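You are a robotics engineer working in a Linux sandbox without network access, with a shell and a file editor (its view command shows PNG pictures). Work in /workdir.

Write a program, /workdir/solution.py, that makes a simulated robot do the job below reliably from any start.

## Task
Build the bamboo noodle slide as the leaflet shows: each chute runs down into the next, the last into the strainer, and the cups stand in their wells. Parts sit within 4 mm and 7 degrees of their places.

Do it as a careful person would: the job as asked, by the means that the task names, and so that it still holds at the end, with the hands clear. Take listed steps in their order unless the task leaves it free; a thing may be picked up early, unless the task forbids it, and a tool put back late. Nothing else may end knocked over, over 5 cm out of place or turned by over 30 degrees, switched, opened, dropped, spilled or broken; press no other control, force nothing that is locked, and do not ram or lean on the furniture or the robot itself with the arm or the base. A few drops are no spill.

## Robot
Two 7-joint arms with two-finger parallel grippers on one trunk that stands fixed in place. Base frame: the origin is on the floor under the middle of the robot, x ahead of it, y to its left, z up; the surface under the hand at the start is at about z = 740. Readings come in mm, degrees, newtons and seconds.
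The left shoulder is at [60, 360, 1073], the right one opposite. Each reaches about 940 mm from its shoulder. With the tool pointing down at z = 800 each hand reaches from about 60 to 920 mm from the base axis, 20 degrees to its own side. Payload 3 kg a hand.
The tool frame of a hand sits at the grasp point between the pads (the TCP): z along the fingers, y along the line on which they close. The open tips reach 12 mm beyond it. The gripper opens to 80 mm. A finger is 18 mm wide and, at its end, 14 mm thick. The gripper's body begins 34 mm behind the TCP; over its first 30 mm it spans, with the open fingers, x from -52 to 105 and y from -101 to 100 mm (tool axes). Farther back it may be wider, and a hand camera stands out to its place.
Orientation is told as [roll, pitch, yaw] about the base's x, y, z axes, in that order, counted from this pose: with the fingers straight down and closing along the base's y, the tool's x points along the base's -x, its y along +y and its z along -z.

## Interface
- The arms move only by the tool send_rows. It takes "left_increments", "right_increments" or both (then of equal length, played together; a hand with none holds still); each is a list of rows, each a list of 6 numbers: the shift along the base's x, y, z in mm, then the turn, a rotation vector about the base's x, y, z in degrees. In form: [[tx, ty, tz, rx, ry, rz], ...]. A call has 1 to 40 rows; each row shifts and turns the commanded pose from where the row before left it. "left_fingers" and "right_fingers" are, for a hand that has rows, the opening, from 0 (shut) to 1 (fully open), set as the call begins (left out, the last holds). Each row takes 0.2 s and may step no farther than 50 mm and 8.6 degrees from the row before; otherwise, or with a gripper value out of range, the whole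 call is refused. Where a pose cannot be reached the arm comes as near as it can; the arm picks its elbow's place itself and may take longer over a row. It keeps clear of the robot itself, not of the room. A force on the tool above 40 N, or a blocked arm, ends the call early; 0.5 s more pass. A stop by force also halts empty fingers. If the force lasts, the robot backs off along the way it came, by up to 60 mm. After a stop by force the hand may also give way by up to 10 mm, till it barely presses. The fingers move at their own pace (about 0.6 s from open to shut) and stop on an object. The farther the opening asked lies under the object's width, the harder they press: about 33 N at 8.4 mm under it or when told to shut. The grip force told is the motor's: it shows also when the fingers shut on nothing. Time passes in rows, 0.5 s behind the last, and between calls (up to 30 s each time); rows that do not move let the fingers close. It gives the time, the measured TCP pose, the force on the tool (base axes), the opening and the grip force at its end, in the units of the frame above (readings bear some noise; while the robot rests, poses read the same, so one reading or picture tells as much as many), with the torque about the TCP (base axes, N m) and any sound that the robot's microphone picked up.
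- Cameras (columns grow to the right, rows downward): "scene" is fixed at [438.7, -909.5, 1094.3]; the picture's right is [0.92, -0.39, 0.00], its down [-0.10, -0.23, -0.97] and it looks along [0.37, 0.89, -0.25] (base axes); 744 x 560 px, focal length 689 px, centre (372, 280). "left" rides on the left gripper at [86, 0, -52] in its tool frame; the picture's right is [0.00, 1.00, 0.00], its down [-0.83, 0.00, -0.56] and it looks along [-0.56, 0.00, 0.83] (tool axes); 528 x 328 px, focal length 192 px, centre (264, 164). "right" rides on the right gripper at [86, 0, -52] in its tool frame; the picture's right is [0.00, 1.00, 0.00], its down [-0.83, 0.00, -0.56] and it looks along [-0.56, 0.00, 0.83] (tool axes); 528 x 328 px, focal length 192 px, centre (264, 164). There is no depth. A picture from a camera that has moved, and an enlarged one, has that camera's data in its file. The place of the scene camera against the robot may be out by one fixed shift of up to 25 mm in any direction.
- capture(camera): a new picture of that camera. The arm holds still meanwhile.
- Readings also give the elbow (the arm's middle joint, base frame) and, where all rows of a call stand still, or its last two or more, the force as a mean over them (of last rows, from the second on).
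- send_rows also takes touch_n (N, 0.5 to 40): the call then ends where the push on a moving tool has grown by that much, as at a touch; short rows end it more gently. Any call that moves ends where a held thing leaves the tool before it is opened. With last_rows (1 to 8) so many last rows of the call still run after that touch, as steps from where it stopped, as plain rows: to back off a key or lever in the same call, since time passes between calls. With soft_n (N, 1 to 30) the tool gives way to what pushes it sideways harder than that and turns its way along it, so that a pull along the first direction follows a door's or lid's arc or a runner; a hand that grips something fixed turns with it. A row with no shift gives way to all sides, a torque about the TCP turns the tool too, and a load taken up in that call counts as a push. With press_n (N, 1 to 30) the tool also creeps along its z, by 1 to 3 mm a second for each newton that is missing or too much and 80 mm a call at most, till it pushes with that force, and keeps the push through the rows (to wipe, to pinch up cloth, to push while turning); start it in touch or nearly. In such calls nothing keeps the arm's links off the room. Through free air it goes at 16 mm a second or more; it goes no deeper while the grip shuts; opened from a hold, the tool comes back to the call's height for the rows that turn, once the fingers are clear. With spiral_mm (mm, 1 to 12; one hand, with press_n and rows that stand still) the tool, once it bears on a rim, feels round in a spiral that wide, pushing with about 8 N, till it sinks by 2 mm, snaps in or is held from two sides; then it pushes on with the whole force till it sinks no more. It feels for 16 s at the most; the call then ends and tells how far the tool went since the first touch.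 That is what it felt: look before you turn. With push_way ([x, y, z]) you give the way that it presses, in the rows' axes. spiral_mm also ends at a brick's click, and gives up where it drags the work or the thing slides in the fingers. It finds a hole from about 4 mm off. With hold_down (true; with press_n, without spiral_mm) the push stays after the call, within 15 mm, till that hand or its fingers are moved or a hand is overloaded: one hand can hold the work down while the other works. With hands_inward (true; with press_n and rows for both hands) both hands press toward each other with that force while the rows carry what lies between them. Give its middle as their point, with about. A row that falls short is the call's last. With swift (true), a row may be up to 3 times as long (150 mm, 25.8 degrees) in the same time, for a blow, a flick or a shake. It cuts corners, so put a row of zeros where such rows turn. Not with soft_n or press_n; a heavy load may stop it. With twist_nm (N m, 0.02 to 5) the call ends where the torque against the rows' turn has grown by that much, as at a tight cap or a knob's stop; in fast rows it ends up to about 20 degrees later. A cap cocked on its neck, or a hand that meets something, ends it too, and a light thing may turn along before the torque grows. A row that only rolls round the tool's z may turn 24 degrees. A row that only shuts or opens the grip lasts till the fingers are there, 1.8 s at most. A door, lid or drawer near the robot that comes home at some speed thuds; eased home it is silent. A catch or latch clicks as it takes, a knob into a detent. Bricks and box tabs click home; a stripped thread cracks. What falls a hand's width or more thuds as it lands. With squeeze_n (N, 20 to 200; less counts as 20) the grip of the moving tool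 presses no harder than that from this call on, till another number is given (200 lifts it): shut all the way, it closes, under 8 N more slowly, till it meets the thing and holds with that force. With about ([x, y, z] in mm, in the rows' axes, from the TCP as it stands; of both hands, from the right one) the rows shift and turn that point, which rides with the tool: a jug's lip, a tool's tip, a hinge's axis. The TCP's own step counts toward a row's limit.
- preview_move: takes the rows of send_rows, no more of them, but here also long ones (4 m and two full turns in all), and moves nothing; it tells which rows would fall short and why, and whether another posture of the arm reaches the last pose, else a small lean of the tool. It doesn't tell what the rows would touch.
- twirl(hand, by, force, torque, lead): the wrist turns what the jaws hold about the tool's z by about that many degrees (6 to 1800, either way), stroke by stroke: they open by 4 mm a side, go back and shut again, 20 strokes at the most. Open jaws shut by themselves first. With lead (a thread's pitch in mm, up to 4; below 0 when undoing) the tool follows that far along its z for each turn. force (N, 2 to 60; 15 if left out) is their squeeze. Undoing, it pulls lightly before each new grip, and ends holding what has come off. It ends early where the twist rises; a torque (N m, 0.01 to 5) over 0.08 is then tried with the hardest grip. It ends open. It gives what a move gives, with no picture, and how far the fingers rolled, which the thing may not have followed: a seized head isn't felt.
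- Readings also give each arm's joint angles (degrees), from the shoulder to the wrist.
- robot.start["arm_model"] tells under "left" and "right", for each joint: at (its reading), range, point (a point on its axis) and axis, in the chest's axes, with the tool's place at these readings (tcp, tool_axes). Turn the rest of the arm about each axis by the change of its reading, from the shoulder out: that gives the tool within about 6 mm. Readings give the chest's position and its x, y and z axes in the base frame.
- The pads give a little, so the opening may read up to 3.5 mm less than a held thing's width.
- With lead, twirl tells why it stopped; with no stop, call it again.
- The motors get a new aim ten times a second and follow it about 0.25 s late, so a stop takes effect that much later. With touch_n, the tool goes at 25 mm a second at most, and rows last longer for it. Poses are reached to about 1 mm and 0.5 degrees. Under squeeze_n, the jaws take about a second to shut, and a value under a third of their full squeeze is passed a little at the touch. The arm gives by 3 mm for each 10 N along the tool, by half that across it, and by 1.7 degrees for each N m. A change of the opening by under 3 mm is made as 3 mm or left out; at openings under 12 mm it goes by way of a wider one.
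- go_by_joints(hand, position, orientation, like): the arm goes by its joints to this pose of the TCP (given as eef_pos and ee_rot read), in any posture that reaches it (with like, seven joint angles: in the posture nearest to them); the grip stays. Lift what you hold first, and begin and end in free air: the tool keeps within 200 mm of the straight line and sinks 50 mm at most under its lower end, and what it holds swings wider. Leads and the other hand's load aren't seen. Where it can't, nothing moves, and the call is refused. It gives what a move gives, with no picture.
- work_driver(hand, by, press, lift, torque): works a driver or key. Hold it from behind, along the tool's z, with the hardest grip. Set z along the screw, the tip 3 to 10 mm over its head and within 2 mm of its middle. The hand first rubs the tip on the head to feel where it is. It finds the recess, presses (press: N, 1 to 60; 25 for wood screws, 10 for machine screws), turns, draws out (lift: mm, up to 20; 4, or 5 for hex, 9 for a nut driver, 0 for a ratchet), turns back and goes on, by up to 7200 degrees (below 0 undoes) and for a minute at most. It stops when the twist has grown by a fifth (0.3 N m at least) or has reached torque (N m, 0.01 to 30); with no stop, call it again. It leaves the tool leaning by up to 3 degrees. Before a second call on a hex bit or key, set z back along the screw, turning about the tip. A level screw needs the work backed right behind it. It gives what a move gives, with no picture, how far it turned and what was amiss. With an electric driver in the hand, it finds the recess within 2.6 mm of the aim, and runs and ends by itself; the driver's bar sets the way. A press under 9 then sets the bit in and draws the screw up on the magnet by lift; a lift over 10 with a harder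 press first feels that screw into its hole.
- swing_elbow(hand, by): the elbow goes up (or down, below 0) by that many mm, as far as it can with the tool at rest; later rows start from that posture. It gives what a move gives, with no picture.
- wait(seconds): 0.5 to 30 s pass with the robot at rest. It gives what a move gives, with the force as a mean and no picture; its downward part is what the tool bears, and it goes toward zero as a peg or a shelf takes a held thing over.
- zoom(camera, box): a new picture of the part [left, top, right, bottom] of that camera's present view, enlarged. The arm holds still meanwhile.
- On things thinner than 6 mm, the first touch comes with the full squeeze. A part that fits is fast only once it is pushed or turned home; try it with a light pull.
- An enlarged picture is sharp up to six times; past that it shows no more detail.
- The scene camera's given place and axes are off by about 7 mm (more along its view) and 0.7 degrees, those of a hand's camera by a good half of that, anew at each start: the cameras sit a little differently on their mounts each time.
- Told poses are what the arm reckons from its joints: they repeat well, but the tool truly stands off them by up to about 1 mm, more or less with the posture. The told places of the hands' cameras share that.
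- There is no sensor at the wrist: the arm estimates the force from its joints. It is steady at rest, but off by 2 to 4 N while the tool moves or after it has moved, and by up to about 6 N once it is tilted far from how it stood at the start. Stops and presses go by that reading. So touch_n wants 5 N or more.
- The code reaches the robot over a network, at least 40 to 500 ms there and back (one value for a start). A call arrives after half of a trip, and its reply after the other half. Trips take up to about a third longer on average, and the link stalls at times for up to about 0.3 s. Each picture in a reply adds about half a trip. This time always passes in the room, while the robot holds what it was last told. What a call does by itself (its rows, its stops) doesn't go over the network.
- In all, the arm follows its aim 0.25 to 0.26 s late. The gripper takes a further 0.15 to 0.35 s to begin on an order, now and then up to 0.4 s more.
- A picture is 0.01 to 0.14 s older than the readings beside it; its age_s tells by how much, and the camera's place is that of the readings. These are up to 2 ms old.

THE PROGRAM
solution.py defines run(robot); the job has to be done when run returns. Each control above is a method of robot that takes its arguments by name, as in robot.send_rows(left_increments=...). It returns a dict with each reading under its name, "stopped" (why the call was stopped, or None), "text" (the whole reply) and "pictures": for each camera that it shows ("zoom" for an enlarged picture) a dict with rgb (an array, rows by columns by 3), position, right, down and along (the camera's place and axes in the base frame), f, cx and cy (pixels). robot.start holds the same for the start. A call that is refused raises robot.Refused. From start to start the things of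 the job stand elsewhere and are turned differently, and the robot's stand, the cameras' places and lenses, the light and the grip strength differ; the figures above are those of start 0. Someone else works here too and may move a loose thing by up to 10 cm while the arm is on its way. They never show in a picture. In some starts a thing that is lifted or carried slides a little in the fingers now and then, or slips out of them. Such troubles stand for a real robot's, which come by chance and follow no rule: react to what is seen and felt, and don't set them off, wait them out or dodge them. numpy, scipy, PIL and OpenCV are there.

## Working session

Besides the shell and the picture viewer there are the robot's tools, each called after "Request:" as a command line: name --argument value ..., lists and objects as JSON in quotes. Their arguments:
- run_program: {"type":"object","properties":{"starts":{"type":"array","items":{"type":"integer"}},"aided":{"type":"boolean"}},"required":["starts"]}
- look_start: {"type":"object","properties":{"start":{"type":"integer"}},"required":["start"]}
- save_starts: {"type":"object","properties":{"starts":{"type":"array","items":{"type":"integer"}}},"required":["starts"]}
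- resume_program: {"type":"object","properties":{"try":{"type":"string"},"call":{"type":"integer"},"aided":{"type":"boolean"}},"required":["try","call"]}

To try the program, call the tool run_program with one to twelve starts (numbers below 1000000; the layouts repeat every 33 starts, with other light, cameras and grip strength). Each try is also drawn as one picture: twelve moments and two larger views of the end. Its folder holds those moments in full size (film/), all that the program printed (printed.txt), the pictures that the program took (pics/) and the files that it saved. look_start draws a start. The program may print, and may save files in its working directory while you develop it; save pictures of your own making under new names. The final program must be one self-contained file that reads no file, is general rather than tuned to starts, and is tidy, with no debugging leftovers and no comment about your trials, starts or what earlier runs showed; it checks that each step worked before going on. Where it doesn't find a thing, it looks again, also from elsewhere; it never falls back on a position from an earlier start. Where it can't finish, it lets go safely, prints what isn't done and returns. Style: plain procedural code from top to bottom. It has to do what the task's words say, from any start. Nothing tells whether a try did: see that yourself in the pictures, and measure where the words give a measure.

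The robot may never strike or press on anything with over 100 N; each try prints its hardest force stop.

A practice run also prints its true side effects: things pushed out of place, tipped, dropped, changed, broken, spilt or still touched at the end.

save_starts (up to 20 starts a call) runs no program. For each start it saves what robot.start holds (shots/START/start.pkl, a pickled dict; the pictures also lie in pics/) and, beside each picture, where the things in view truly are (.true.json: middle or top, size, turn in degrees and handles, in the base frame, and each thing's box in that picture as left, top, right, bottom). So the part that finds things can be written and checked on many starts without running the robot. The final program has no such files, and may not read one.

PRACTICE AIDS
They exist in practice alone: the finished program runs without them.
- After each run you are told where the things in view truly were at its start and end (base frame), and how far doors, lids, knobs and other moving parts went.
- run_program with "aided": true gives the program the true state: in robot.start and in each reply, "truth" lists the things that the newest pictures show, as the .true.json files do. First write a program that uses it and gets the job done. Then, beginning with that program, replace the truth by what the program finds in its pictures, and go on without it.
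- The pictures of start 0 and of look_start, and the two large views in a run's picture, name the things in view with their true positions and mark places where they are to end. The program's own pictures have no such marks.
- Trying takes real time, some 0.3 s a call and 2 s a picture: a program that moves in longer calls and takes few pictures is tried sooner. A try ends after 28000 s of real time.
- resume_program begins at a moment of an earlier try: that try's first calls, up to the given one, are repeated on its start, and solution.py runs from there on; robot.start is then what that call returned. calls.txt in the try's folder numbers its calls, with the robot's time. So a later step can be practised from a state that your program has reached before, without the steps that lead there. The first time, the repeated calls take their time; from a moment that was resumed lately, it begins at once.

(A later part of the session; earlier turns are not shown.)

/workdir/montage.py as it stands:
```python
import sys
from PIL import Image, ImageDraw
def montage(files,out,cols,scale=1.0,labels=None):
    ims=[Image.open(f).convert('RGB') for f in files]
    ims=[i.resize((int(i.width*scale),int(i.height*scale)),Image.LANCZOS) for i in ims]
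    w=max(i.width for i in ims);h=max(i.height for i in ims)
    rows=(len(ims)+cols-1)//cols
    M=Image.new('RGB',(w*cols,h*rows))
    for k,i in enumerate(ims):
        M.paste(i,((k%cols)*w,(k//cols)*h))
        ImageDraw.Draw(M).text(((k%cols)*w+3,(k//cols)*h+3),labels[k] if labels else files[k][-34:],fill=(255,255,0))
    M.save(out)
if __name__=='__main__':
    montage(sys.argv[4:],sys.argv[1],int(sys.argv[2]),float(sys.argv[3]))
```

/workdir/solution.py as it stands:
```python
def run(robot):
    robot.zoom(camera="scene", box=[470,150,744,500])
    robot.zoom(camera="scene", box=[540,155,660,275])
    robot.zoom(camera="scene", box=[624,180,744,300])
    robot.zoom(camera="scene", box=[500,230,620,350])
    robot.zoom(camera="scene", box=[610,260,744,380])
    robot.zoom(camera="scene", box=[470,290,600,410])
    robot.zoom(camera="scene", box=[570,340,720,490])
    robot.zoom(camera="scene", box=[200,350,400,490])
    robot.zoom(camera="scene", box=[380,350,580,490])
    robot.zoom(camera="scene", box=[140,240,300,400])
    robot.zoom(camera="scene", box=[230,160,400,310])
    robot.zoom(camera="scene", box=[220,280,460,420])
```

View /tmp/m.png

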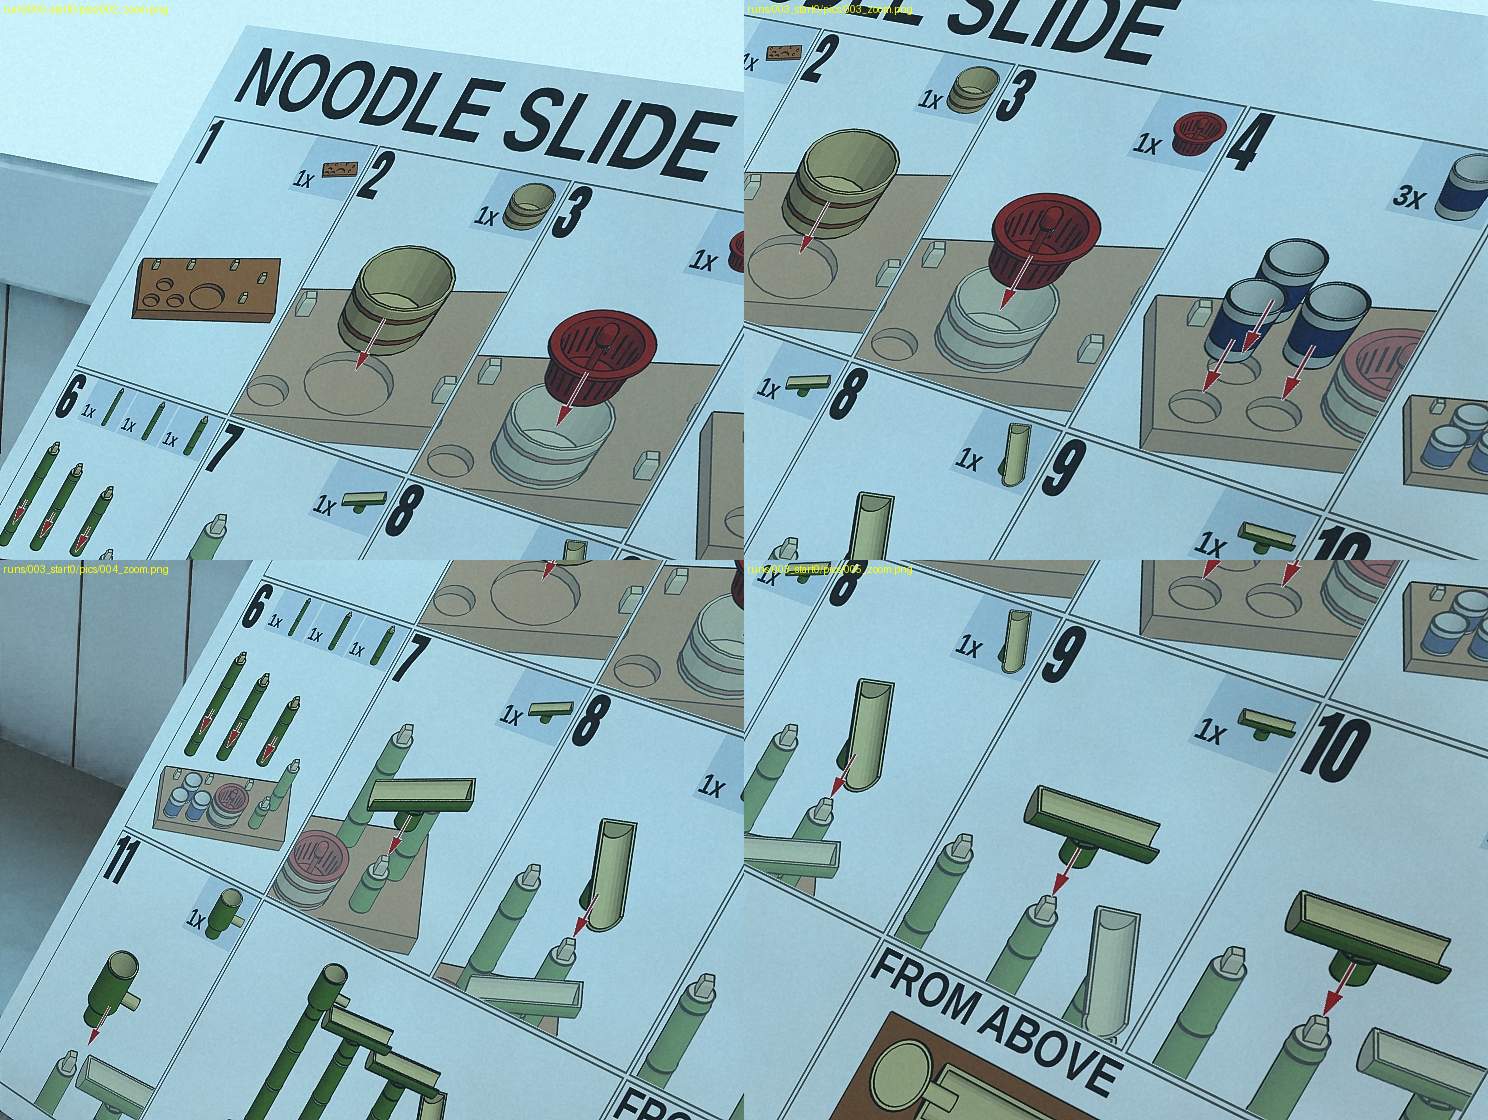

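View /tmp/m2.png

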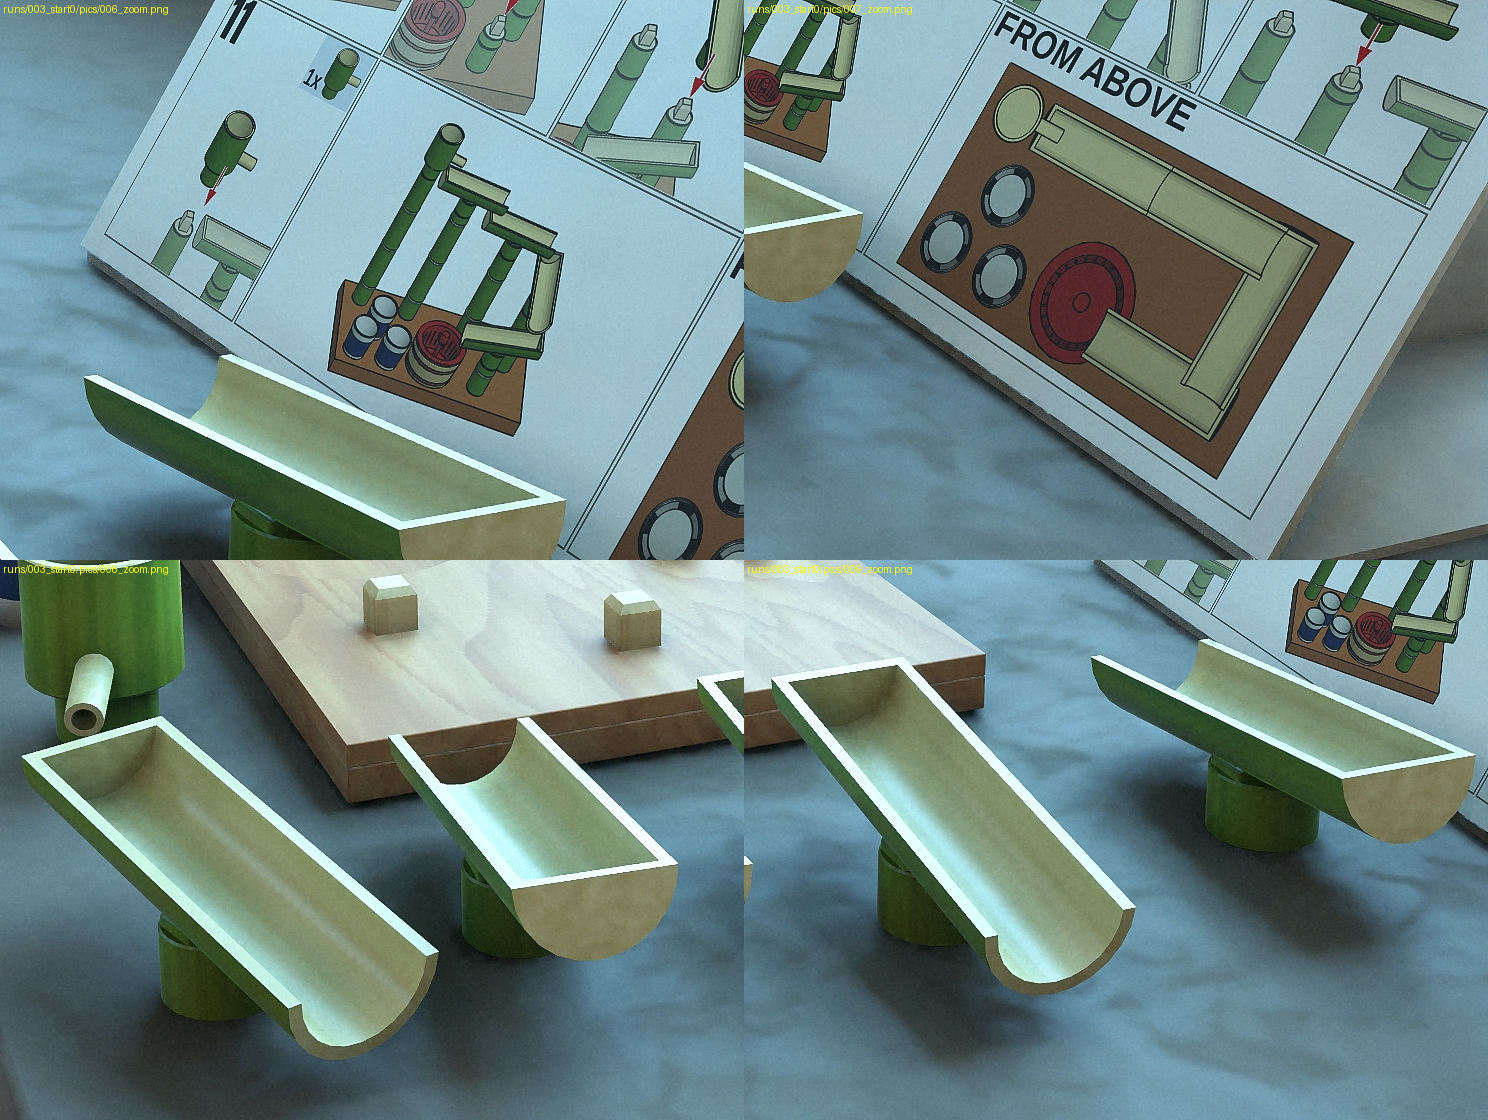

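View /tmp/m3.png

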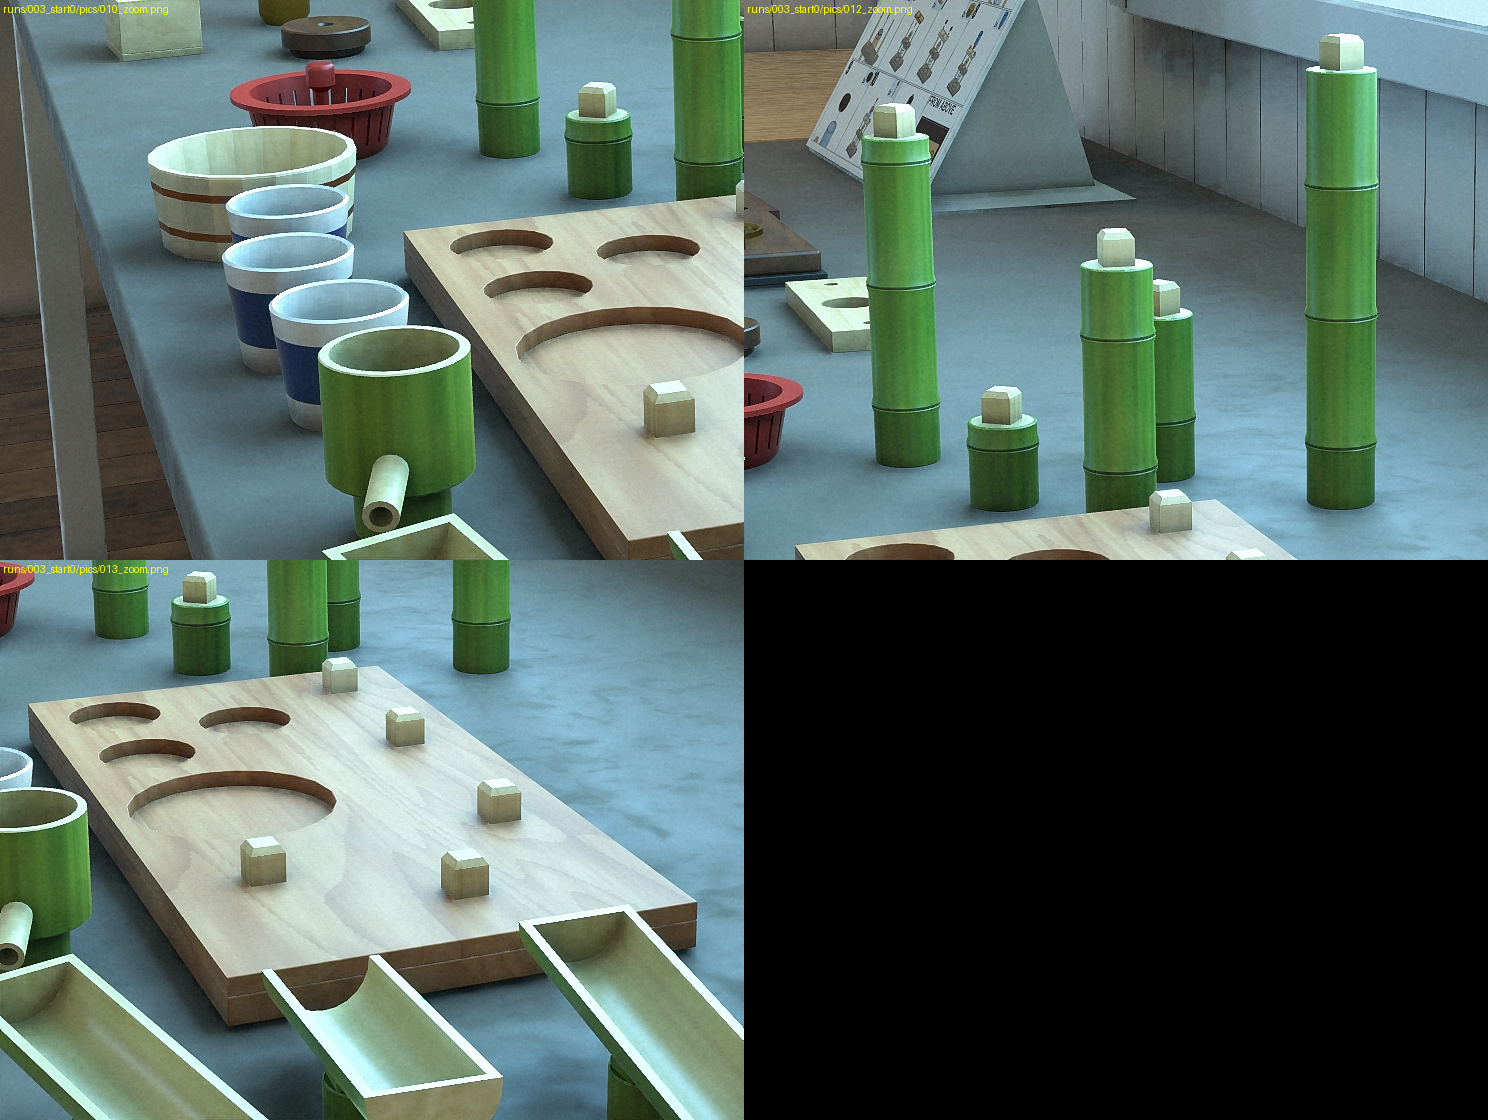

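```bash
cd /workdir; cat > lay.py <<'E'
import json,glob,pickle,sys
import numpy as np
def truth(s):
    T={}
    for c in ('scene','left','right'):
        for t in json.load(open(f'shots/{s}/pics/000_{c}.true.json'))['things']:
            T[(t['name'],tuple(t['centre']))]=t
    return list(T.values())
if __name__=='__main__':
  for s in range(20):
    T=truth(s)
    st=pickle.load(open(f'shots/{s}/start.pkl','rb'))
    print(s,len(T),'L',st['left_eef_pos'],'R',st['right_eef_pos'],'chest',st['chest position'],'cam',st['pictures']['scene']['position'],st['pictures']['scene']['f'],st['pictures']['left']['f'],st['pictures']['right']['f'])
    print('    ','; '.join(f"{t['name'].replace('bamboo ','').replace('noodle slide ','')} {int(t['centre'][0])},{int(t['centre'][1])},{int(t['centre'][2])} y{int(t['yaw'])}" for t in T))
  print(set((t['name'],tuple(t['size']),tuple(t['foot_top_z'])) for s in range(20) for t in truth(s)))
E
python3 lay.py
```

```text
0 16 L [471.8, 209.1, 1067.1] R [546.1, -275.0, 1024.0] chest [-0.1, -0.1, 1073.0] cam [ 438.7 -909.5 1094.3] 689.3 192.2 192.2
     board 754,-25,759 y-91; shortest post 783,271,769 y-129; short post 873,291,790 y-63; medium post 823,208,812 y-98; tall post 759,371,833 y-52; tallest post 938,209,855 y-72; chute 591,-306,765 y-74; chute 677,-309,765 y85; chute 768,-337,765 y-91; chute 887,-327,765 y88; water spout 593,-137,773 y-108; wooden tub 604,257,762 y-86; red strainer 664,415,765 y-91; dipping cup 604,148,764 y-95; dipping cup 591,70,764 y-92; dipping cup 599,-4,764 y-93
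1 16 L [636.7, 268.9, 1041.0] R [496.6, -186.1, 996.8] chest [-0.1, -0.1, 1073.1] cam [  372.8 -1110.7  1390.8] 769.3 192.2 192.2
     board 794,-16,759 y-91; shortest post 720,252,769 y-85; short post 760,313,790 y-129; medium post 828,227,812 y-85; tall post 851,369,833 y-64; tallest post 865,292,855 y-78; chute 605,-284,765 y-92; chute 692,-307,765 y92; chute 766,-353,765 y-90; chute 860,-329,765 y85; water spout 615,-143,773 y-101; wooden tub 625,250,762 y-88; red strainer 704,451,765 y-118; dipping cup 635,131,764 y-108; dipping cup 584,43,764 y-74; dipping cup 602,-44,764 y-78
2 16 L [567.3, 273.7, 1037.8] R [547.9, -290.7, 986.9] chest [-0.0, -0.0, 1073.0] cam [   72.3 -1112.5  1152. ] 769.3 192.2 192.2
     board 781,-2,759 y-91; shortest post 747,231,769 y-104; short post 753,295,790 y-93; medium post 846,242,812 y-76; tall post 723,383,833 y-53; tallest post 901,242,855 y-82; chute 586,-356,765 y-83; chute 672,-304,765 y85; chute 740,-311,765 y-91; chute 944,-206,765 y91; water spout 592,-135,773 y-97; wooden tub 635,266,762 y-95; red strainer 608,417,765 y-89; dipping cup 587,158,764 y-109; dipping cup 609,39,764 y-94; dipping cup 592,-37,764 y-81
3 16 L [573.3, 292.5, 1081.2] R [523.2, -248.4, 1035.5] chest [-0.0, -0.0, 1073.1] cam [  62.2 -662.5 1181. ] 587.1 192.2 192.2
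     board 764,-8,759 y-96; shortest post 720,238,769 y-102; short post 739,309,790 y-124; medium post 835,267,812 y-96; tall post 740,376,833 y-104; tallest post 855,338,855 y-49; chute 601,-290,765 y-94; chute 684,-335,765 y84; chute 762,-305,765 y-99; chute 845,-337,765 y89; water spout 592,-137,773 y-101; wooden tub 622,260,762 y-90; red strainer 626,401,765 y-64; dipping cup 598,154,764 y-79; dipping cup 590,45,764 y-102; dipping cup 588,-34,764 y-84
4 16 L [634.0, 206.3, 1039.2] R [628.9, -280.8, 1062.5] chest [0.1, -0.0, 1073.1] cam [  131.5 -1006.3  1346. ] 769.3 192.2 192.2
     board 751,-23,759 y-88; shortest post 727,285,769 y-101; short post 843,315,790 y-83; medium post 835,224,812 y-75; tall post 784,379,833 y-120; tallest post 959,220,855 y-69; chute 605,-338,765 y-85; chute 689,-339,765 y90; chute 772,-330,765 y-91; chute 838,-320,765 y94; water spout 597,-139,773 y-95; wooden tub 622,260,762 y-90; red strainer 670,389,765 y-95; dipping cup 580,161,764 y-102; dipping cup 583,36,764 y-76; dipping cup 589,-44,764 y-84
5 16 L [584.2, 280.0, 1073.6] R [517.2, -213.1, 1003.2] chest [-0.0, 0.0, 1072.9] cam [ 443.4 -942.4 1170. ] 769.3 192.2 192.2
     board 798,-5,759 y-94; shortest post 731,225,769 y-97; short post 784,315,790 y-121; medium post 788,246,812 y-93; tall post 844,414,833 y-119; tallest post 878,249,855 y-100; chute 594,-322,765 y-74; chute 686,-308,765 y91; chute 760,-308,765 y-93; chute 828,-289,765 y85; water spout 632,-132,773 y-90; wooden tub 633,261,762 y-91; red strainer 692,393,765 y-86; dipping cup 620,152,764 y-97; dipping cup 604,56,764 y-94; dipping cup 632,-35,764 y-87
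6 16 L [558.4, 241.8, 1091.0] R [505.1, -224.9, 1024.3] chest [-0.1, -0.1, 1072.9] cam [  113.3 -1537.7  1354.8] 769.3 192.2 192.2
     board 784,-21,759 y-87; shortest post 730,274,769 y-77; short post 740,330,790 y-87; medium post 804,219,812 y-104; tall post 857,403,833 y-58; tallest post 847,291,855 y-109; chute 601,-355,765 y-82; chute 677,-324,765 y94; chute 752,-342,765 y-85; chute 863,-307,765 y83; water spout 601,-152,773 y-87; wooden tub 621,271,762 y-86; red strainer 661,446,765 y-89; dipping cup 603,166,764 y-86; dipping cup 597,48,764 y-82; dipping cup 615,-53,764 y-81
7 16 L [623.2, 249.9, 1048.5] R [503.5, -248.6, 1015.2] chest [0.1, 0.1, 1073.0] cam [ 570.5 -928.1 1189.6] 769.3 192.2 192.2
     board 778,-7,759 y-88; shortest post 765,232,769 y-117; short post 724,318,790 y-126; medium post 851,264,812 y-77; tall post 803,386,833 y-61; tallest post 921,258,855 y-100; chute 610,-295,765 y-94; chute 684,-327,765 y91; chute 750,-315,765 y-90; chute 858,-323,765 y74; water spout 617,-146,773 y-108; wooden tub 610,261,762 y-100; red strainer 656,443,765 y-106; dipping cup 607,131,764 y-101; dipping cup 597,39,764 y-114; dipping cup 586,-50,764 y-92
8 16 L [550.1, 193.0, 1051.4] R [481.7, -215.6, 995.3] chest [-0.0, 0.1, 1073.0] cam [ 324.  1229.5 1153.5] 769.3 192.2 192.2
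     board 808,-4,759 y-95; shortest post 740,233,769 y-95; short post 750,291,790 y-105; medium post 832,248,812 y-115; tall post 794,366,833 y-81; tallest post 897,275,855 y-94; chute 584,-297,765 y-90; chute 662,-344,765 y90; chute 759,-343,765 y-90; chute 840,-318,765 y96; water spout 594,-140,773 y-82; wooden tub 623,232,762 y-88; red strainer 693,408,765 y-102; dipping cup 616,126,764 y-91; dipping cup 602,38,764 y-93; dipping cup 624,-40,764 y-94
9 16 L [584.6, 303.6, 990.3] R [495.3, -200.3, 1023.8] chest [0.1, 0.1, 1073.0] cam [  90.   714.  1304.3] 769.3 192.2 192.2
     board 756,-10,759 y-86; shortest post 709,241,769 y-114; short post 757,305,790 y-67; medium post 879,236,812 y-71; tall post 824,335,833 y-102; tallest post 892,338,855 y-62; chute 586,-287,765 y-97; chute 676,-310,765 y94; chute 765,-298,765 y-96; chute 837,-333,765 y86; water spout 587,-133,773 y-93; wooden tub 607,255,762 y-91; red strainer 614,416,765 y-109; dipping cup 584,133,764 y-106; dipping cup 597,50,764 y-98; dipping cup 600,-37,764 y-90
10 16 L [616.6, 264.2, 1086.7] R [456.9, -252.6, 1047.8] chest [0.2, 0.3, 1073.0] cam [ 206.7 -797.  1148.4] 603.6 192.2 192.2
     board 774,-10,759 y-89; shortest post 759,245,769 y-127; short post 821,227,790 y-64; medium post 914,175,812 y-115; tall post 806,375,833 y-121; tallest post 884,284,855 y-97; chute 615,-343,765 y-89; chute 688,-294,765 y86; chute 772,-304,765 y-93; chute 860,-293,765 y76; water spout 602,-162,773 y-93; wooden tub 633,263,762 y-93; red strainer 678,424,765 y-86; dipping cup 616,165,764 y-85; dipping cup 599,39,764 y-70; dipping cup 619,-56,764 y-80
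11 16 L [601.8, 212.2, 1027.7] R [527.9, -213.8, 1059.5] chest [0.0, -0.0, 1073.1] cam [ 572.4 -832.9 1279.8] 657.7 192.2 192.2
     board 781,-11,759 y-87; shortest post 731,236,769 y-93; short post 872,247,790 y-100; medium post 782,251,812 y-94; tall post 709,289,833 y-80; tallest post 933,291,855 y-80; chute 605,-311,765 y-82; chute 692,-308,765 y93; chute 768,-328,765 y-90; chute 851,-332,765 y105; water spout 605,-170,773 y-94; wooden tub 602,258,762 y-92; red strainer 680,414,765 y-127; dipping cup 612,159,764 y-94; dipping cup 582,31,764 y-88; dipping cup 605,-41,764 y-93
12 16 L [564.3, 210.9, 1083.4] R [478.9, -245.0, 1005.2] chest [0.1, -0.1, 1073.0] cam [ 433.6 -880.5 1309.9] 660.4 192.2 192.2
     board 769,-11,759 y-91; shortest post 810,229,769 y-77; short post 730,346,790 y-87; medium post 892,222,812 y-76; tall post 756,403,833 y-90; tallest post 837,293,855 y-93; chute 601,-340,765 y-99; chute 682,-344,765 y91; chute 760,-332,765 y-90; chute 825,-338,765 y91; water spout 587,-120,773 y-94; wooden tub 636,251,762 y-88; red strainer 627,394,765 y-96; dipping cup 604,147,764 y-85; dipping cup 615,70,764 y-86; dipping cup 604,-27,764 y-106
13 16 L [642.9, 195.4, 1063.7] R [626.1, -199.2, 1007.0] chest [0.0, -0.0, 1073.0] cam [ 450.2 1226.6 1343.4] 769.3 192.2 192.2
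     board 759,-17,759 y-85; shortest post 743,219,769 y-91; short post 768,314,790 y-105; medium post 816,238,812 y-77; tall post 786,370,833 y-89; tallest post 871,225,855 y-94; chute 588,-291,765 y-94; chute 671,-346,765 y89; chute 769,-343,765 y-93; chute 869,-327,765 y85; water spout 596,-149,773 y-98; wooden tub 616,264,762 y-82; red strainer 658,437,765 y-110; dipping cup 587,129,764 y-106; dipping cup 585,50,764 y-94; dipping cup 586,-43,764 y-85
14 16 L [376.1, 636.3, 999.2] R [503.5, -289.9, 1025.0] chest [0.0, -0.1, 1073.0] cam [ -49.8 -647.5 1250.6] 719.4 192.2 192.2
     board 786,-25,759 y-88; shortest post 721,284,769 y-102; short post 796,307,790 y-110; medium post 782,213,812 y-84; tall post 743,377,833 y-58; tallest post 866,280,855 y-56; chute 607,-298,765 y-96; chute 690,-325,765 y93; chute 761,-344,765 y-85; chute 845,-346,765 y92; water spout 612,-163,773 y-90; wooden tub 605,258,762 y-94; red strainer 636,391,765 y-94; dipping cup 602,153,764 y-69; dipping cup 587,71,764 y-90; dipping cup 601,-59,764 y-90
15 16 L [560.6, 208.7, 1013.5] R [600.0, -260.5, 1033.4] chest [-0.0, -0.1, 1073.1] cam [ 407.8 -891.5 1095. ] 641.1 192.2 192.2
     board 781,-16,759 y-98; shortest post 749,225,769 y-100; short post 740,296,790 y-91; medium post 829,234,812 y-69; tall post 760,404,833 y-112; tallest post 829,322,855 y-112; chute 589,-311,765 y-97; chute 666,-325,765 y83; chute 754,-340,765 y-82; chute 886,-322,765 y115; water spout 605,-175,773 y-83; wooden tub 607,268,762 y-87; red strainer 655,415,765 y-67; dipping cup 580,132,764 y-88; dipping cup 577,37,764 y-83; dipping cup 600,-52,764 y-104
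16 16 L [497.2, 188.1, 1053.8] R [494.3, -278.3, 1010.4] chest [-0.0, -0.1, 1073.2] cam [ 389.1  861.5 1258.2] 702.0 192.2 192.2
     board 761,-6,759 y-92; shortest post 715,251,769 y-102; short post 807,319,790 y-102; medium post 783,233,812 y-74; tall post 797,394,833 y-69; tallest post 857,253,855 y-45; chute 582,-324,765 y-91; chute 674,-352,765 y78; chute 763,-309,765 y-91; chute 840,-313,765 y80; water spout 592,-150,773 y-103; wooden tub 616,263,762 y-98; red strainer 635,404,765 y-80; dipping cup 593,153,764 y-94; dipping cup 596,64,764 y-64; dipping cup 584,-56,764 y-97
17 16 L [577.8, 190.4, 1018.3] R [511.4, -178.3, 996.7] chest [0.0, -0.1, 1073.0] cam [  93.3 -772.  1106. ] 574.5 192.2 192.2
     board 789,-7,759 y-93; shortest post 738,255,769 y-107; short post 786,332,790 y-100; medium post 800,233,812 y-75; tall post 737,393,833 y-103; tallest post 853,303,855 y-118; chute 593,-296,765 y-89; chute 667,-323,765 y99; chute 746,-323,765 y-96; chute 869,-334,765 y86; water spout 595,-161,773 y-91; wooden tub 606,247,762 y-90; red strainer 629,420,765 y-101; dipping cup 625,145,764 y-81; dipping cup 590,50,764 y-78; dipping cup 613,-53,764 y-110
18 16 L [580.3, 266.8, 999.5] R [531.4, -193.1, 1089.2] chest [-0.1, 0.1, 1073.1] cam [ 412.3  925.9 1194.2] 769.3 192.2 192.2
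     board 751,-16,759 y-93; shortest post 742,251,769 y-93; short post 747,334,790 y-87; medium post 827,218,812 y-115; tall post 830,331,833 y-59; tallest post 955,180,855 y-74; chute 604,-355,765 y-98; chute 678,-306,765 y88; chute 755,-305,765 y-89; chute 904,-322,765 y74; water spout 582,-140,773 y-102; wooden tub 623,264,762 y-98; red strainer 636,424,765 y-91; dipping cup 584,125,764 y-81; dipping cup 581,33,764 y-97; dipping cup 598,-40,764 y-90
19 16 L [598.8, 311.0, 1062.9] R [477.2, -193.3, 1076.7] chest [0.1, -0.1, 1073.1] cam [ 371.9 1148.8 1429.6] 769.3 192.2 192.2
     board 759,1,759 y-90; shortest post 722,233,769 y-81; short post 727,307,790 y-91; medium post 824,272,812 y-57; tall post 797,383,833 y-84; tallest post 891,330,855 y-103; chute 583,-308,765 y-81; chute 682,-295,765 y91; chute 752,-353,765 y-90; chute 863,-314,765 y117; water spout 595,-173,773 y-82; wooden tub 636,267,762 y-89; red strainer 620,389,765 y-85; dipping cup 585,158,764 y-109; dipping cup 593,43,764 y-117; dipping cup 574,-43,764 y-90
{('tall bamboo post', (34.0, 34.0, 187.0), (740.0, 927.0)), ('tallest bamboo post', (34.0, 34.0, 230.0), (740.0, 970.0)), ('bamboo chute', (142.0, 44.0, 50.0), (740.0, 790.0)), ('wooden tub', (100.0, 100.0, 44.0), (740.0, 784.0)), ('red strainer', (99.0, 99.0, 50.0), (740.0, 790.0)), ('bamboo water spout', (80.0, 52.0, 66.0), (740.0, 806.0)), ('short bamboo post', (34.0, 34.0, 101.0), (740.0, 841.0)), ('dipping cup', (54.0, 54.0, 48.0), (740.0, 788.0)), ('shortest bamboo post', (34.0, 34.0, 58.0), (740.0, 798.0)), ('noodle slide board', (380.0, 197.0, 38.0), (740.0, 778.0)), ('medium bamboo post', (34.0, 34.0, 144.0), (740.0, 884.0))}
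```

```bash
cd /workdir; mkdir -p ex; cat > ex/base.py <<'E'
import numpy as np, pickle, time
from scipy.spatial.transform import Rotation as Rot
R0=np.diag([-1.,1,-1])
def rv(v): return Rot.from_rotvec(np.radians(v)).as_matrix()
def pose(r,h):
    return np.array(r[h+'_eef_pos'],float), Rot.from_euler('xyz',r[h+'_ee_rot'],degrees=True).as_matrix()@R0
def ori(yaw=0,tilt=0,az=0):
    return rv([0,0,az])@rv([0,-tilt,0])@rv([0,0,yaw-az])@R0
LOG=[]
class S: pass
def keep(r,tag=''):
    S.r=r
    LOG.append((tag,{k:v for k,v in r.items() if k not in('text',)}))
    return r
def rows(p0,Ra,p1,Rb,step=40,ast=7):
    d=p1-p0; w=np.degrees(Rot.from_matrix(Rb@Ra.T).as_rotvec())
    n=int(max(1,np.ceil(max(np.linalg.norm(d)/step,np.linalg.norm(w)/ast))))
    return [list(map(float,np.r_[d/n,w/n]))]*n
def go(robot,h,p,R=None,step=40,**kw):
    p0,Ra=pose(S.r,h)
    if R is None: R=Ra
    rs=rows(p0,Ra,np.array(p,float),R,step)
    for i in range(0,len(rs),40):
        r=robot.send_rows(**{h+'_increments':rs[i:i+40]},**kw); S.r=r
    q,Rq=pose(r,h)
    print(h,'go',np.round(p,1),'err',np.round(q-p,1),np.round(np.degrees(Rot.from_matrix(Rq@R.T).as_rotvec()),1),r['stopped'],r[h+'_joint angles'],'F',r[h+'_force'],'t',r['time'],list(r['pictures']))
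    return r
def snap(robot,h,tag,box=None):
    r=robot.capture(camera=h) if box is None else robot.zoom(camera=h,box=[float(b) for b in box])
    LOG.append((tag,dict(r),dict((k,v) for k,v in S.r.items() if k!='pictures')))
    return r
def proj(c,P):
    d=np.array(P,float)-c['position']
    z=d@c['along']; return np.array([c['cx']+c['f']*(d@c['right'])/z,c['cy']+c['f']*(d@c['down'])/z]),z
def zoom_at(robot,h,c,P,rad,tag):
    (u,v),z=proj(c,P); s=c['f']*rad/z
    W,H=c['rgb'].shape[1],c['rgb'].shape[0]
    return snap(robot,h,tag,[max(0,u-s),max(0,v-s),min(W,u+s),min(H,v+s)])
def dump():
    pickle.dump(LOG,open('log.pkl','wb'))
E
cat > ex/e1.py <<'E'
def run(robot):
    S.r=robot.start
    print(robot.start['truth'][:2])
    t=time.time()
    r=go(robot,'left',[560,200,1100],ori())
    print(r['text']); print(r.keys(), time.time()-t)
    r=snap(robot,'left','a'); print(r['text'], r.keys(), time.time()-t)
    r=snap(robot,'left','a',[100,100,300,250]); print(r['text'], r.keys(), time.time()-t)
    print({k:v for k,v in r['pictures']['zoom'].items() if k!='rgb'}, r['pictures']['zoom']['rgb'].shape)
    r=robot.preview_move(left_increments=[[400,0,0,0,0,0]]); print(r['text'], r.keys())
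    r=robot.preview_move(left_increments=[[200,0,0,0,0,0]]+[[10,0,0,0,0,0]]*15); print(r['text'], r.keys())
    r=robot.preview_move(left_increments=[[0,0,0,0,0,-90],[0,0,0,0,0,-90]]); print(r['text'])
    r=robot.preview_move(left_increments=[[0,0,0,0,0,90],[0,0,0,0,0,90]]); print(r['text'])
    r=robot.preview_move(right_increments=[[0,0,0,0,0,-90],[0,0,0,0,0,-90]]); print(r['text'])
    r=robot.preview_move(right_increments=[[0,0,0,0,0,90],[0,0,0,0,0,90]]); print(r['text'])
    go(robot,'right',[500,-400,1100],ori())
    for p,R in [([720,60,1000],ori()),([740,-20,960],ori(0,-15)),([700,0,960],ori(-60,0)),([700,100,960],ori(-90,0))]:
        go(robot,'left',p,R)
        c=snap(robot,'left','board')['pictures']['left']
        zoom_at(robot,'left',c,[754,70,760],110,'board')
        zoom_at(robot,'left',c,[754,-120,760],110,'board')
    dump()
E
cat ex/base.py ex/e1.py > solution.py
```

```text
(no output)
```

Request:
run_program --starts '[0]' --aided true

```text
start 0: the program ran to its end; ended at 22 s after 26 calls; force stops 0; side effects: none; picture: runs/004_start0/film.png
truly, at the start (base frame, mm): noodle slide board middle [754.0, -25.0, 759.0], turned -91.0 degrees; shortest bamboo post middle [783.0, 271.0, 769.0], turned -129.0 degrees; short bamboo post middle [873.0, 291.0, 790.0], turned -63.0 degrees; medium bamboo post middle [823.0, 208.0, 812.0], turned -98.0 degrees; tall bamboo post middle [759.0, 371.0, 833.0], turned -52.0 degrees; tallest bamboo post middle [938.0, 209.0, 855.0], turned -72.0 degrees; bamboo chute middle [591.0, -306.0, 765.0], turned -74.0 degrees; bamboo chute middle [677.0, -309.0, 765.0], turned 85.0 degrees; bamboo chute middle [768.0, -337.0, 765.0], turned -91.0 degrees; bamboo chute middle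 [887.0, -327.0, 765.0], turned 88.0 degrees; bamboo water spout middle [593.0, -137.0, 773.0], turned -108.0 degrees; wooden tub middle [604.0, 257.0, 762.0], turned -86.0 degrees; red strainer middle [664.0, 415.0, 765.0], turned -91.0 degrees; dipping cup middle [604.0, 148.0, 764.0], turned -95.0 degrees; dipping cup middle [591.0, 70.0, 764.0], turned -92.0 degrees; dipping cup middle [599.0, -4.0, 764.0], turned -93.0 degrees
truly, at the end (base frame, mm): noodle slide board middle [754.0, -25.0, 759.0], turned -91.0 degrees; shortest bamboo post middle [783.0, 271.0, 769.0], turned -129.0 degrees; short bamboo post middle [873.0, 291.0, 790.0], turned -63.0 degrees; medium bamboo post middle [823.0, 208.0, 812.0], turned -98.0 degrees; tall bamboo post middle [759.0, 371.0, 833.0], turned -52.0 degrees; tallest bamboo post middle [938.0, 209.0, 855.0], turned -72.0 degrees; bamboo chute middle [591.0, -306.0, 765.0], turned -74.0 degrees; bamboo chute middle [677.0, -309.0, 765.0], turned 85.0 degrees; bamboo chute middle [768.0, -337.0, 765.0], turned -91.0 degrees; bamboo chute middle [887.0, -327.0, 765.0], turned 88.0 degrees; bamboo water spout middle [593.0, -137.0, 773.0], turned -108.0 degrees; wooden tub middle [604.0, 257.0, 762.0], turned -86.0 degrees; red strainer middle [664.0, 415.0, 765.0], turned -91.0 degrees; dipping cup middle [604.0, 148.0, 764.0], turned -95.0 degrees; dipping cup middle [591.0, 70.0, 764.0], turned -92.0 degrees; dipping cup middle [599.0, -4.0, 764.0], turned -93.0 degrees
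'stopped', 'text', 'time', 'left_eef_pos', 'left_ee_rot', 'left_force', 'left_moment', 'left_opening', 'left_grasp_force', 'left_joint angles', 'left_elbow', 'right_eef_pos', 'right_ee_rot', 'right_force', 'right_moment', 'right_opening', 'right_grasp_force', 'right_joint angles', 'right_elbow', "left joints allow a turn about the tool's z of", 'chest position', 'chest axes', 'truth', 'pictures']) 1.3095734119415283
taken dict_keys(['stopped', 'text', 'taken', 'truth', 'pictures']) 2.5272421836853027
2.19 times; it has an f, cx and cy of its own dict_keys(['stopped', 'text', '2.19 times; it has an f, cx and cy of its own', 'truth', 'pictures']) 3.570072650909424
{'position': array([ 474. ,  200.6, 1152.1]), 'right': array([ 2.2e-03,  1.0e+00, -4.0e-04]), 'down': array([ 0.8265, -0.0016,  0.563 ]), 'along': array([ 0.563 , -0.0016, -0.8265]), 'f': 420.3, 'cx': 403.9, 'cy': 139.9, 'age_s': 0.055} (328, 528, 3)
left hand would fall short: row 1 (row 1: the arm is stretched; short by 149.0 mm and 0.0 degrees; no clear posture reaches the last pose from here) dict_keys(['stopped', 'text', 'left hand would fall short', 'truth', 'pictures'])
left hand would fall short: row 7, 8, 9, 10, 11, 12, 13, 14, 15, 16 (row 7: the arm is stretched; short by 9.0 mm and 0.0 degrees; no clear posture reaches the last pose from here) dict_keys(['stopped', 'text', 'left hand would fall short', 'truth', 'pictures'])
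every row is in reach
left hand would fall short: row 2 (row 2: joint 2, 7 at its end (1 is at the shoulder); short by 0.0 mm and 29.0 degrees; another posture of the arm reaches the last pose)
right hand would fall short: row 2 (row 2: joint 2, 7 at its end (1 is at the shoulder); short by 2.0 mm and 19.0 degrees; another posture of the arm reaches the last pose)
every row is in reach
right go [ 500 -400 1100] err [-0.4  0.3 -0.4] [ 0.1 -0.1  0.1] None [-0.7, -19.8, -4.1, 135.4, -1.4, 64.3, -4.1] F [-1.5, 0.3, 2.1] t 6.5 []
left go [ 720   60 1000] err [-0.1  0.3 -0.4] [ 0.1  0.2 -0. ] None [17.4, 36.3, 9.6, 77.0, -6.2, 67.5, 27.6] F [-0.5, 1.3, 1.0] t 8.6 []
left go [740 -20 960] err [-5.8 22.9 11.8] [-0.1 -4.6 -0.1] None [23.4, 64.1, 10.2, 30.8, -4.2, 94.7, 28.6] F [-2.1, 1.4, -1.1] t 12.0 []
left go [700   0 960] err [0.4 0.5 0. ] [-0.1  0.1 -0. ] None [15.9, 41.4, 18.7, 76.1, -13.4, 64.7, -24.0] F [-1.0, 0.0, -0.1] t 16.2 []
left go [700 100 960] err [-0.4 -0.3  0. ] [ 0.1 -0.2 -0. ] None [3.1, 33.1, 23.3, 90.9, -14.9, 58.9, -59.3] F [-1.0, -0.5, -2.6] t 20.0 []
```

```bash
cd /workdir; d=$(ls -d runs/*|tail -1); cat $d/printed.txt; ls $d $d/pics
```

```text
[{'name': 'noodle slide board', 'centre': [754.0, -25.0, 759.0], 'size': [380.0, 197.0, 38.0], 'yaw': -91.0, 'tilt': 0, 'foot_top_z': [740.0, 778.0]}, {'name': 'shortest bamboo post', 'centre': [783.0, 271.0, 769.0], 'size': [34.0, 34.0, 58.0], 'yaw': -129.0, 'tilt': 0, 'foot_top_z': [740.0, 798.0]}]
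left go [ 560  200 1100] err [0.2 0.  0. ] [ 0.1  0.1 -0. ] None [9.8, -5.0, 7.7, 120.0, 0.7, 65.1, 17.2] F [-2.9, -0.2, -1.5] t 1.3 []
time: 1.3
left_eef_pos: [560.2, 200.0, 1100.0]
left_ee_rot: [0.1, 0.1, 0.0]
left_force: [-2.9, -0.2, -1.5]
left_moment: [0.11, -0.26, -0.09]
left_opening: 79.9
left_grasp_force: 0.1
left_joint angles: [9.8, -5.0, 7.7, 120.0, 0.7, 65.1, 17.2]
left_elbow: [110.9, 339.9, 1395.2]
right_eef_pos: [546.0, -275.0, 1023.9]
right_ee_rot: [0.0, 0.0, 0.0]
right_force: [-1.3, -0.6, 1.7]
right_moment: [0.06, -0.11, 0.05]
right_opening: 79.9
right_grasp_force: 0.1
right_joint angles: [5.5, -6.0, 4.4, 132.9, 0.5, 53.0, 9.5]
right_elbow: [108.0, -349.2, 1395.9]
left joints allow a turn about the tool's z of: [220.0, -100.0]
chest position: [-0.2, -0.1, 1073.0]
chest axes: [[1.0, 0.0, 0.0], [0.0, 1.0, 0.0], [0.0, 0.0, 1.0]]
dict_keys(['stopped', 'text', 'time', 'left_eef_pos', 'left_ee_rot', 'left_force', 'left_moment', 'left_opening', 'left_grasp_force', 'left_joint angles', 'left_elbow', 'right_eef_pos', 'right_ee_rot', 'right_force', 'right_moment', 'right_opening', 'right_grasp_force', 'right_joint angles', 'right_elbow', "left joints allow a turn about the tool's z of", 'chest position', 'chest axes', 'truth', 'pictures']) 1.3095734119415283
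taken dict_keys(['stopped', 'text', 'taken', 'truth', 'pictures']) 2.5272421836853027
2.19 times; it has an f, cx and cy of its own dict_keys(['stopped', 'text', '2.19 times; it has an f, cx and cy of its own', 'truth', 'pictures']) 3.570072650909424
{'position': array([ 474. ,  200.6, 1152.1]), 'right': array([ 2.2e-03,  1.0e+00, -4.0e-04]), 'down': array([ 0.8265, -0.0016,  0.563 ]), 'along': array([ 0.563 , -0.0016, -0.8265]), 'f': 420.3, 'cx': 403.9, 'cy': 139.9, 'age_s': 0.055} (328, 528, 3)
left hand would fall short: row 1 (row 1: the arm is stretched; short by 149.0 mm and 0.0 degrees; no clear posture reaches the last pose from here) dict_keys(['stopped', 'text', 'left hand would fall short', 'truth', 'pictures'])
left hand would fall short: row 7, 8, 9, 10, 11, 12, 13, 14, 15, 16 (row 7: the arm is stretched; short by 9.0 mm and 0.0 degrees; no clear posture reaches the last pose from here) dict_keys(['stopped', 'text', 'left hand would fall short', 'truth', 'pictures'])
every row is in reach
left hand would fall short: row 2 (row 2: joint 2, 7 at its end (1 is at the shoulder); short by 0.0 mm and 29.0 degrees; another posture of the arm reaches the last pose)
right hand would fall short: row 2 (row 2: joint 2, 7 at its end (1 is at the shoulder); short by 2.0 mm and 19.0 degrees; another posture of the arm reaches the last pose)
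every row is in reach
right go [ 500 -400 1100] err [-0.4  0.3 -0.4] [ 0.1 -0.1  0.1] None [-0.7, -19.8, -4.1, 135.4, -1.4, 64.3, -4.1] F [-1.5, 0.3, 2.1] t 6.5 []
left go [ 720   60 1000] err [-0.1  0.3 -0.4] [ 0.1  0.2 -0. ] None [17.4, 36.3, 9.6, 77.0, -6.2, 67.5, 27.6] F [-0.5, 1.3, 1.0] t 8.6 []
left go [740 -20 960] err [-5.8 22.9 11.8] [-0.1 -4.6 -0.1] None [23.4, 64.1, 10.2, 30.8, -4.2, 94.7, 28.6] F [-2.1, 1.4, -1.1] t 12.0 []
left go [700   0 960] err [0.4 0.5 0. ] [-0.1  0.1 -0. ] None [15.9, 41.4, 18.7, 76.1, -13.4, 64.7, -24.0] F [-1.0, 0.0, -0.1] t 16.2 []
left go [700 100 960] err [-0.4 -0.3  0. ] [ 0.1 -0.2 -0. ] None [3.1, 33.1, 23.3, 90.9, -14.9, 58.9, -59.3] F [-1.0, -0.5, -2.6] t 20.0 []
runs/004_start0:
calls.txt
film
film.png
log.pkl
pics
printed.txt
solution.py

runs/004_start0/pics:
000_left.json
000_left.png
000_right.json
000_right.png
000_scene.json
000_scene.png
002_left.json
002_left.png
003_zoom.json
003_zoom.png
013_left.json
013_left.png
014_zoom.json
014_zoom.png
015_zoom.json
015_zoom.png
018_left.json
018_left.png
019_zoom.json
019_zoom.png
020_zoom.json
020_zoom.png
022_left.json
022_left.png
023_zoom.json
023_zoom.png
025_zoom.json
025_zoom.png
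027_left.json
027_left.png
028_zoom.json
028_zoom.png
029_zoom.json
029_zoom.png
```

```bash
cd /workdir; python3 montage.py /tmp/m.png 3 1 runs/004_start0/pics/0{13,14,15,18,19,20,22,23,25,27,28,29}*.png
```

```text
(no output)
```

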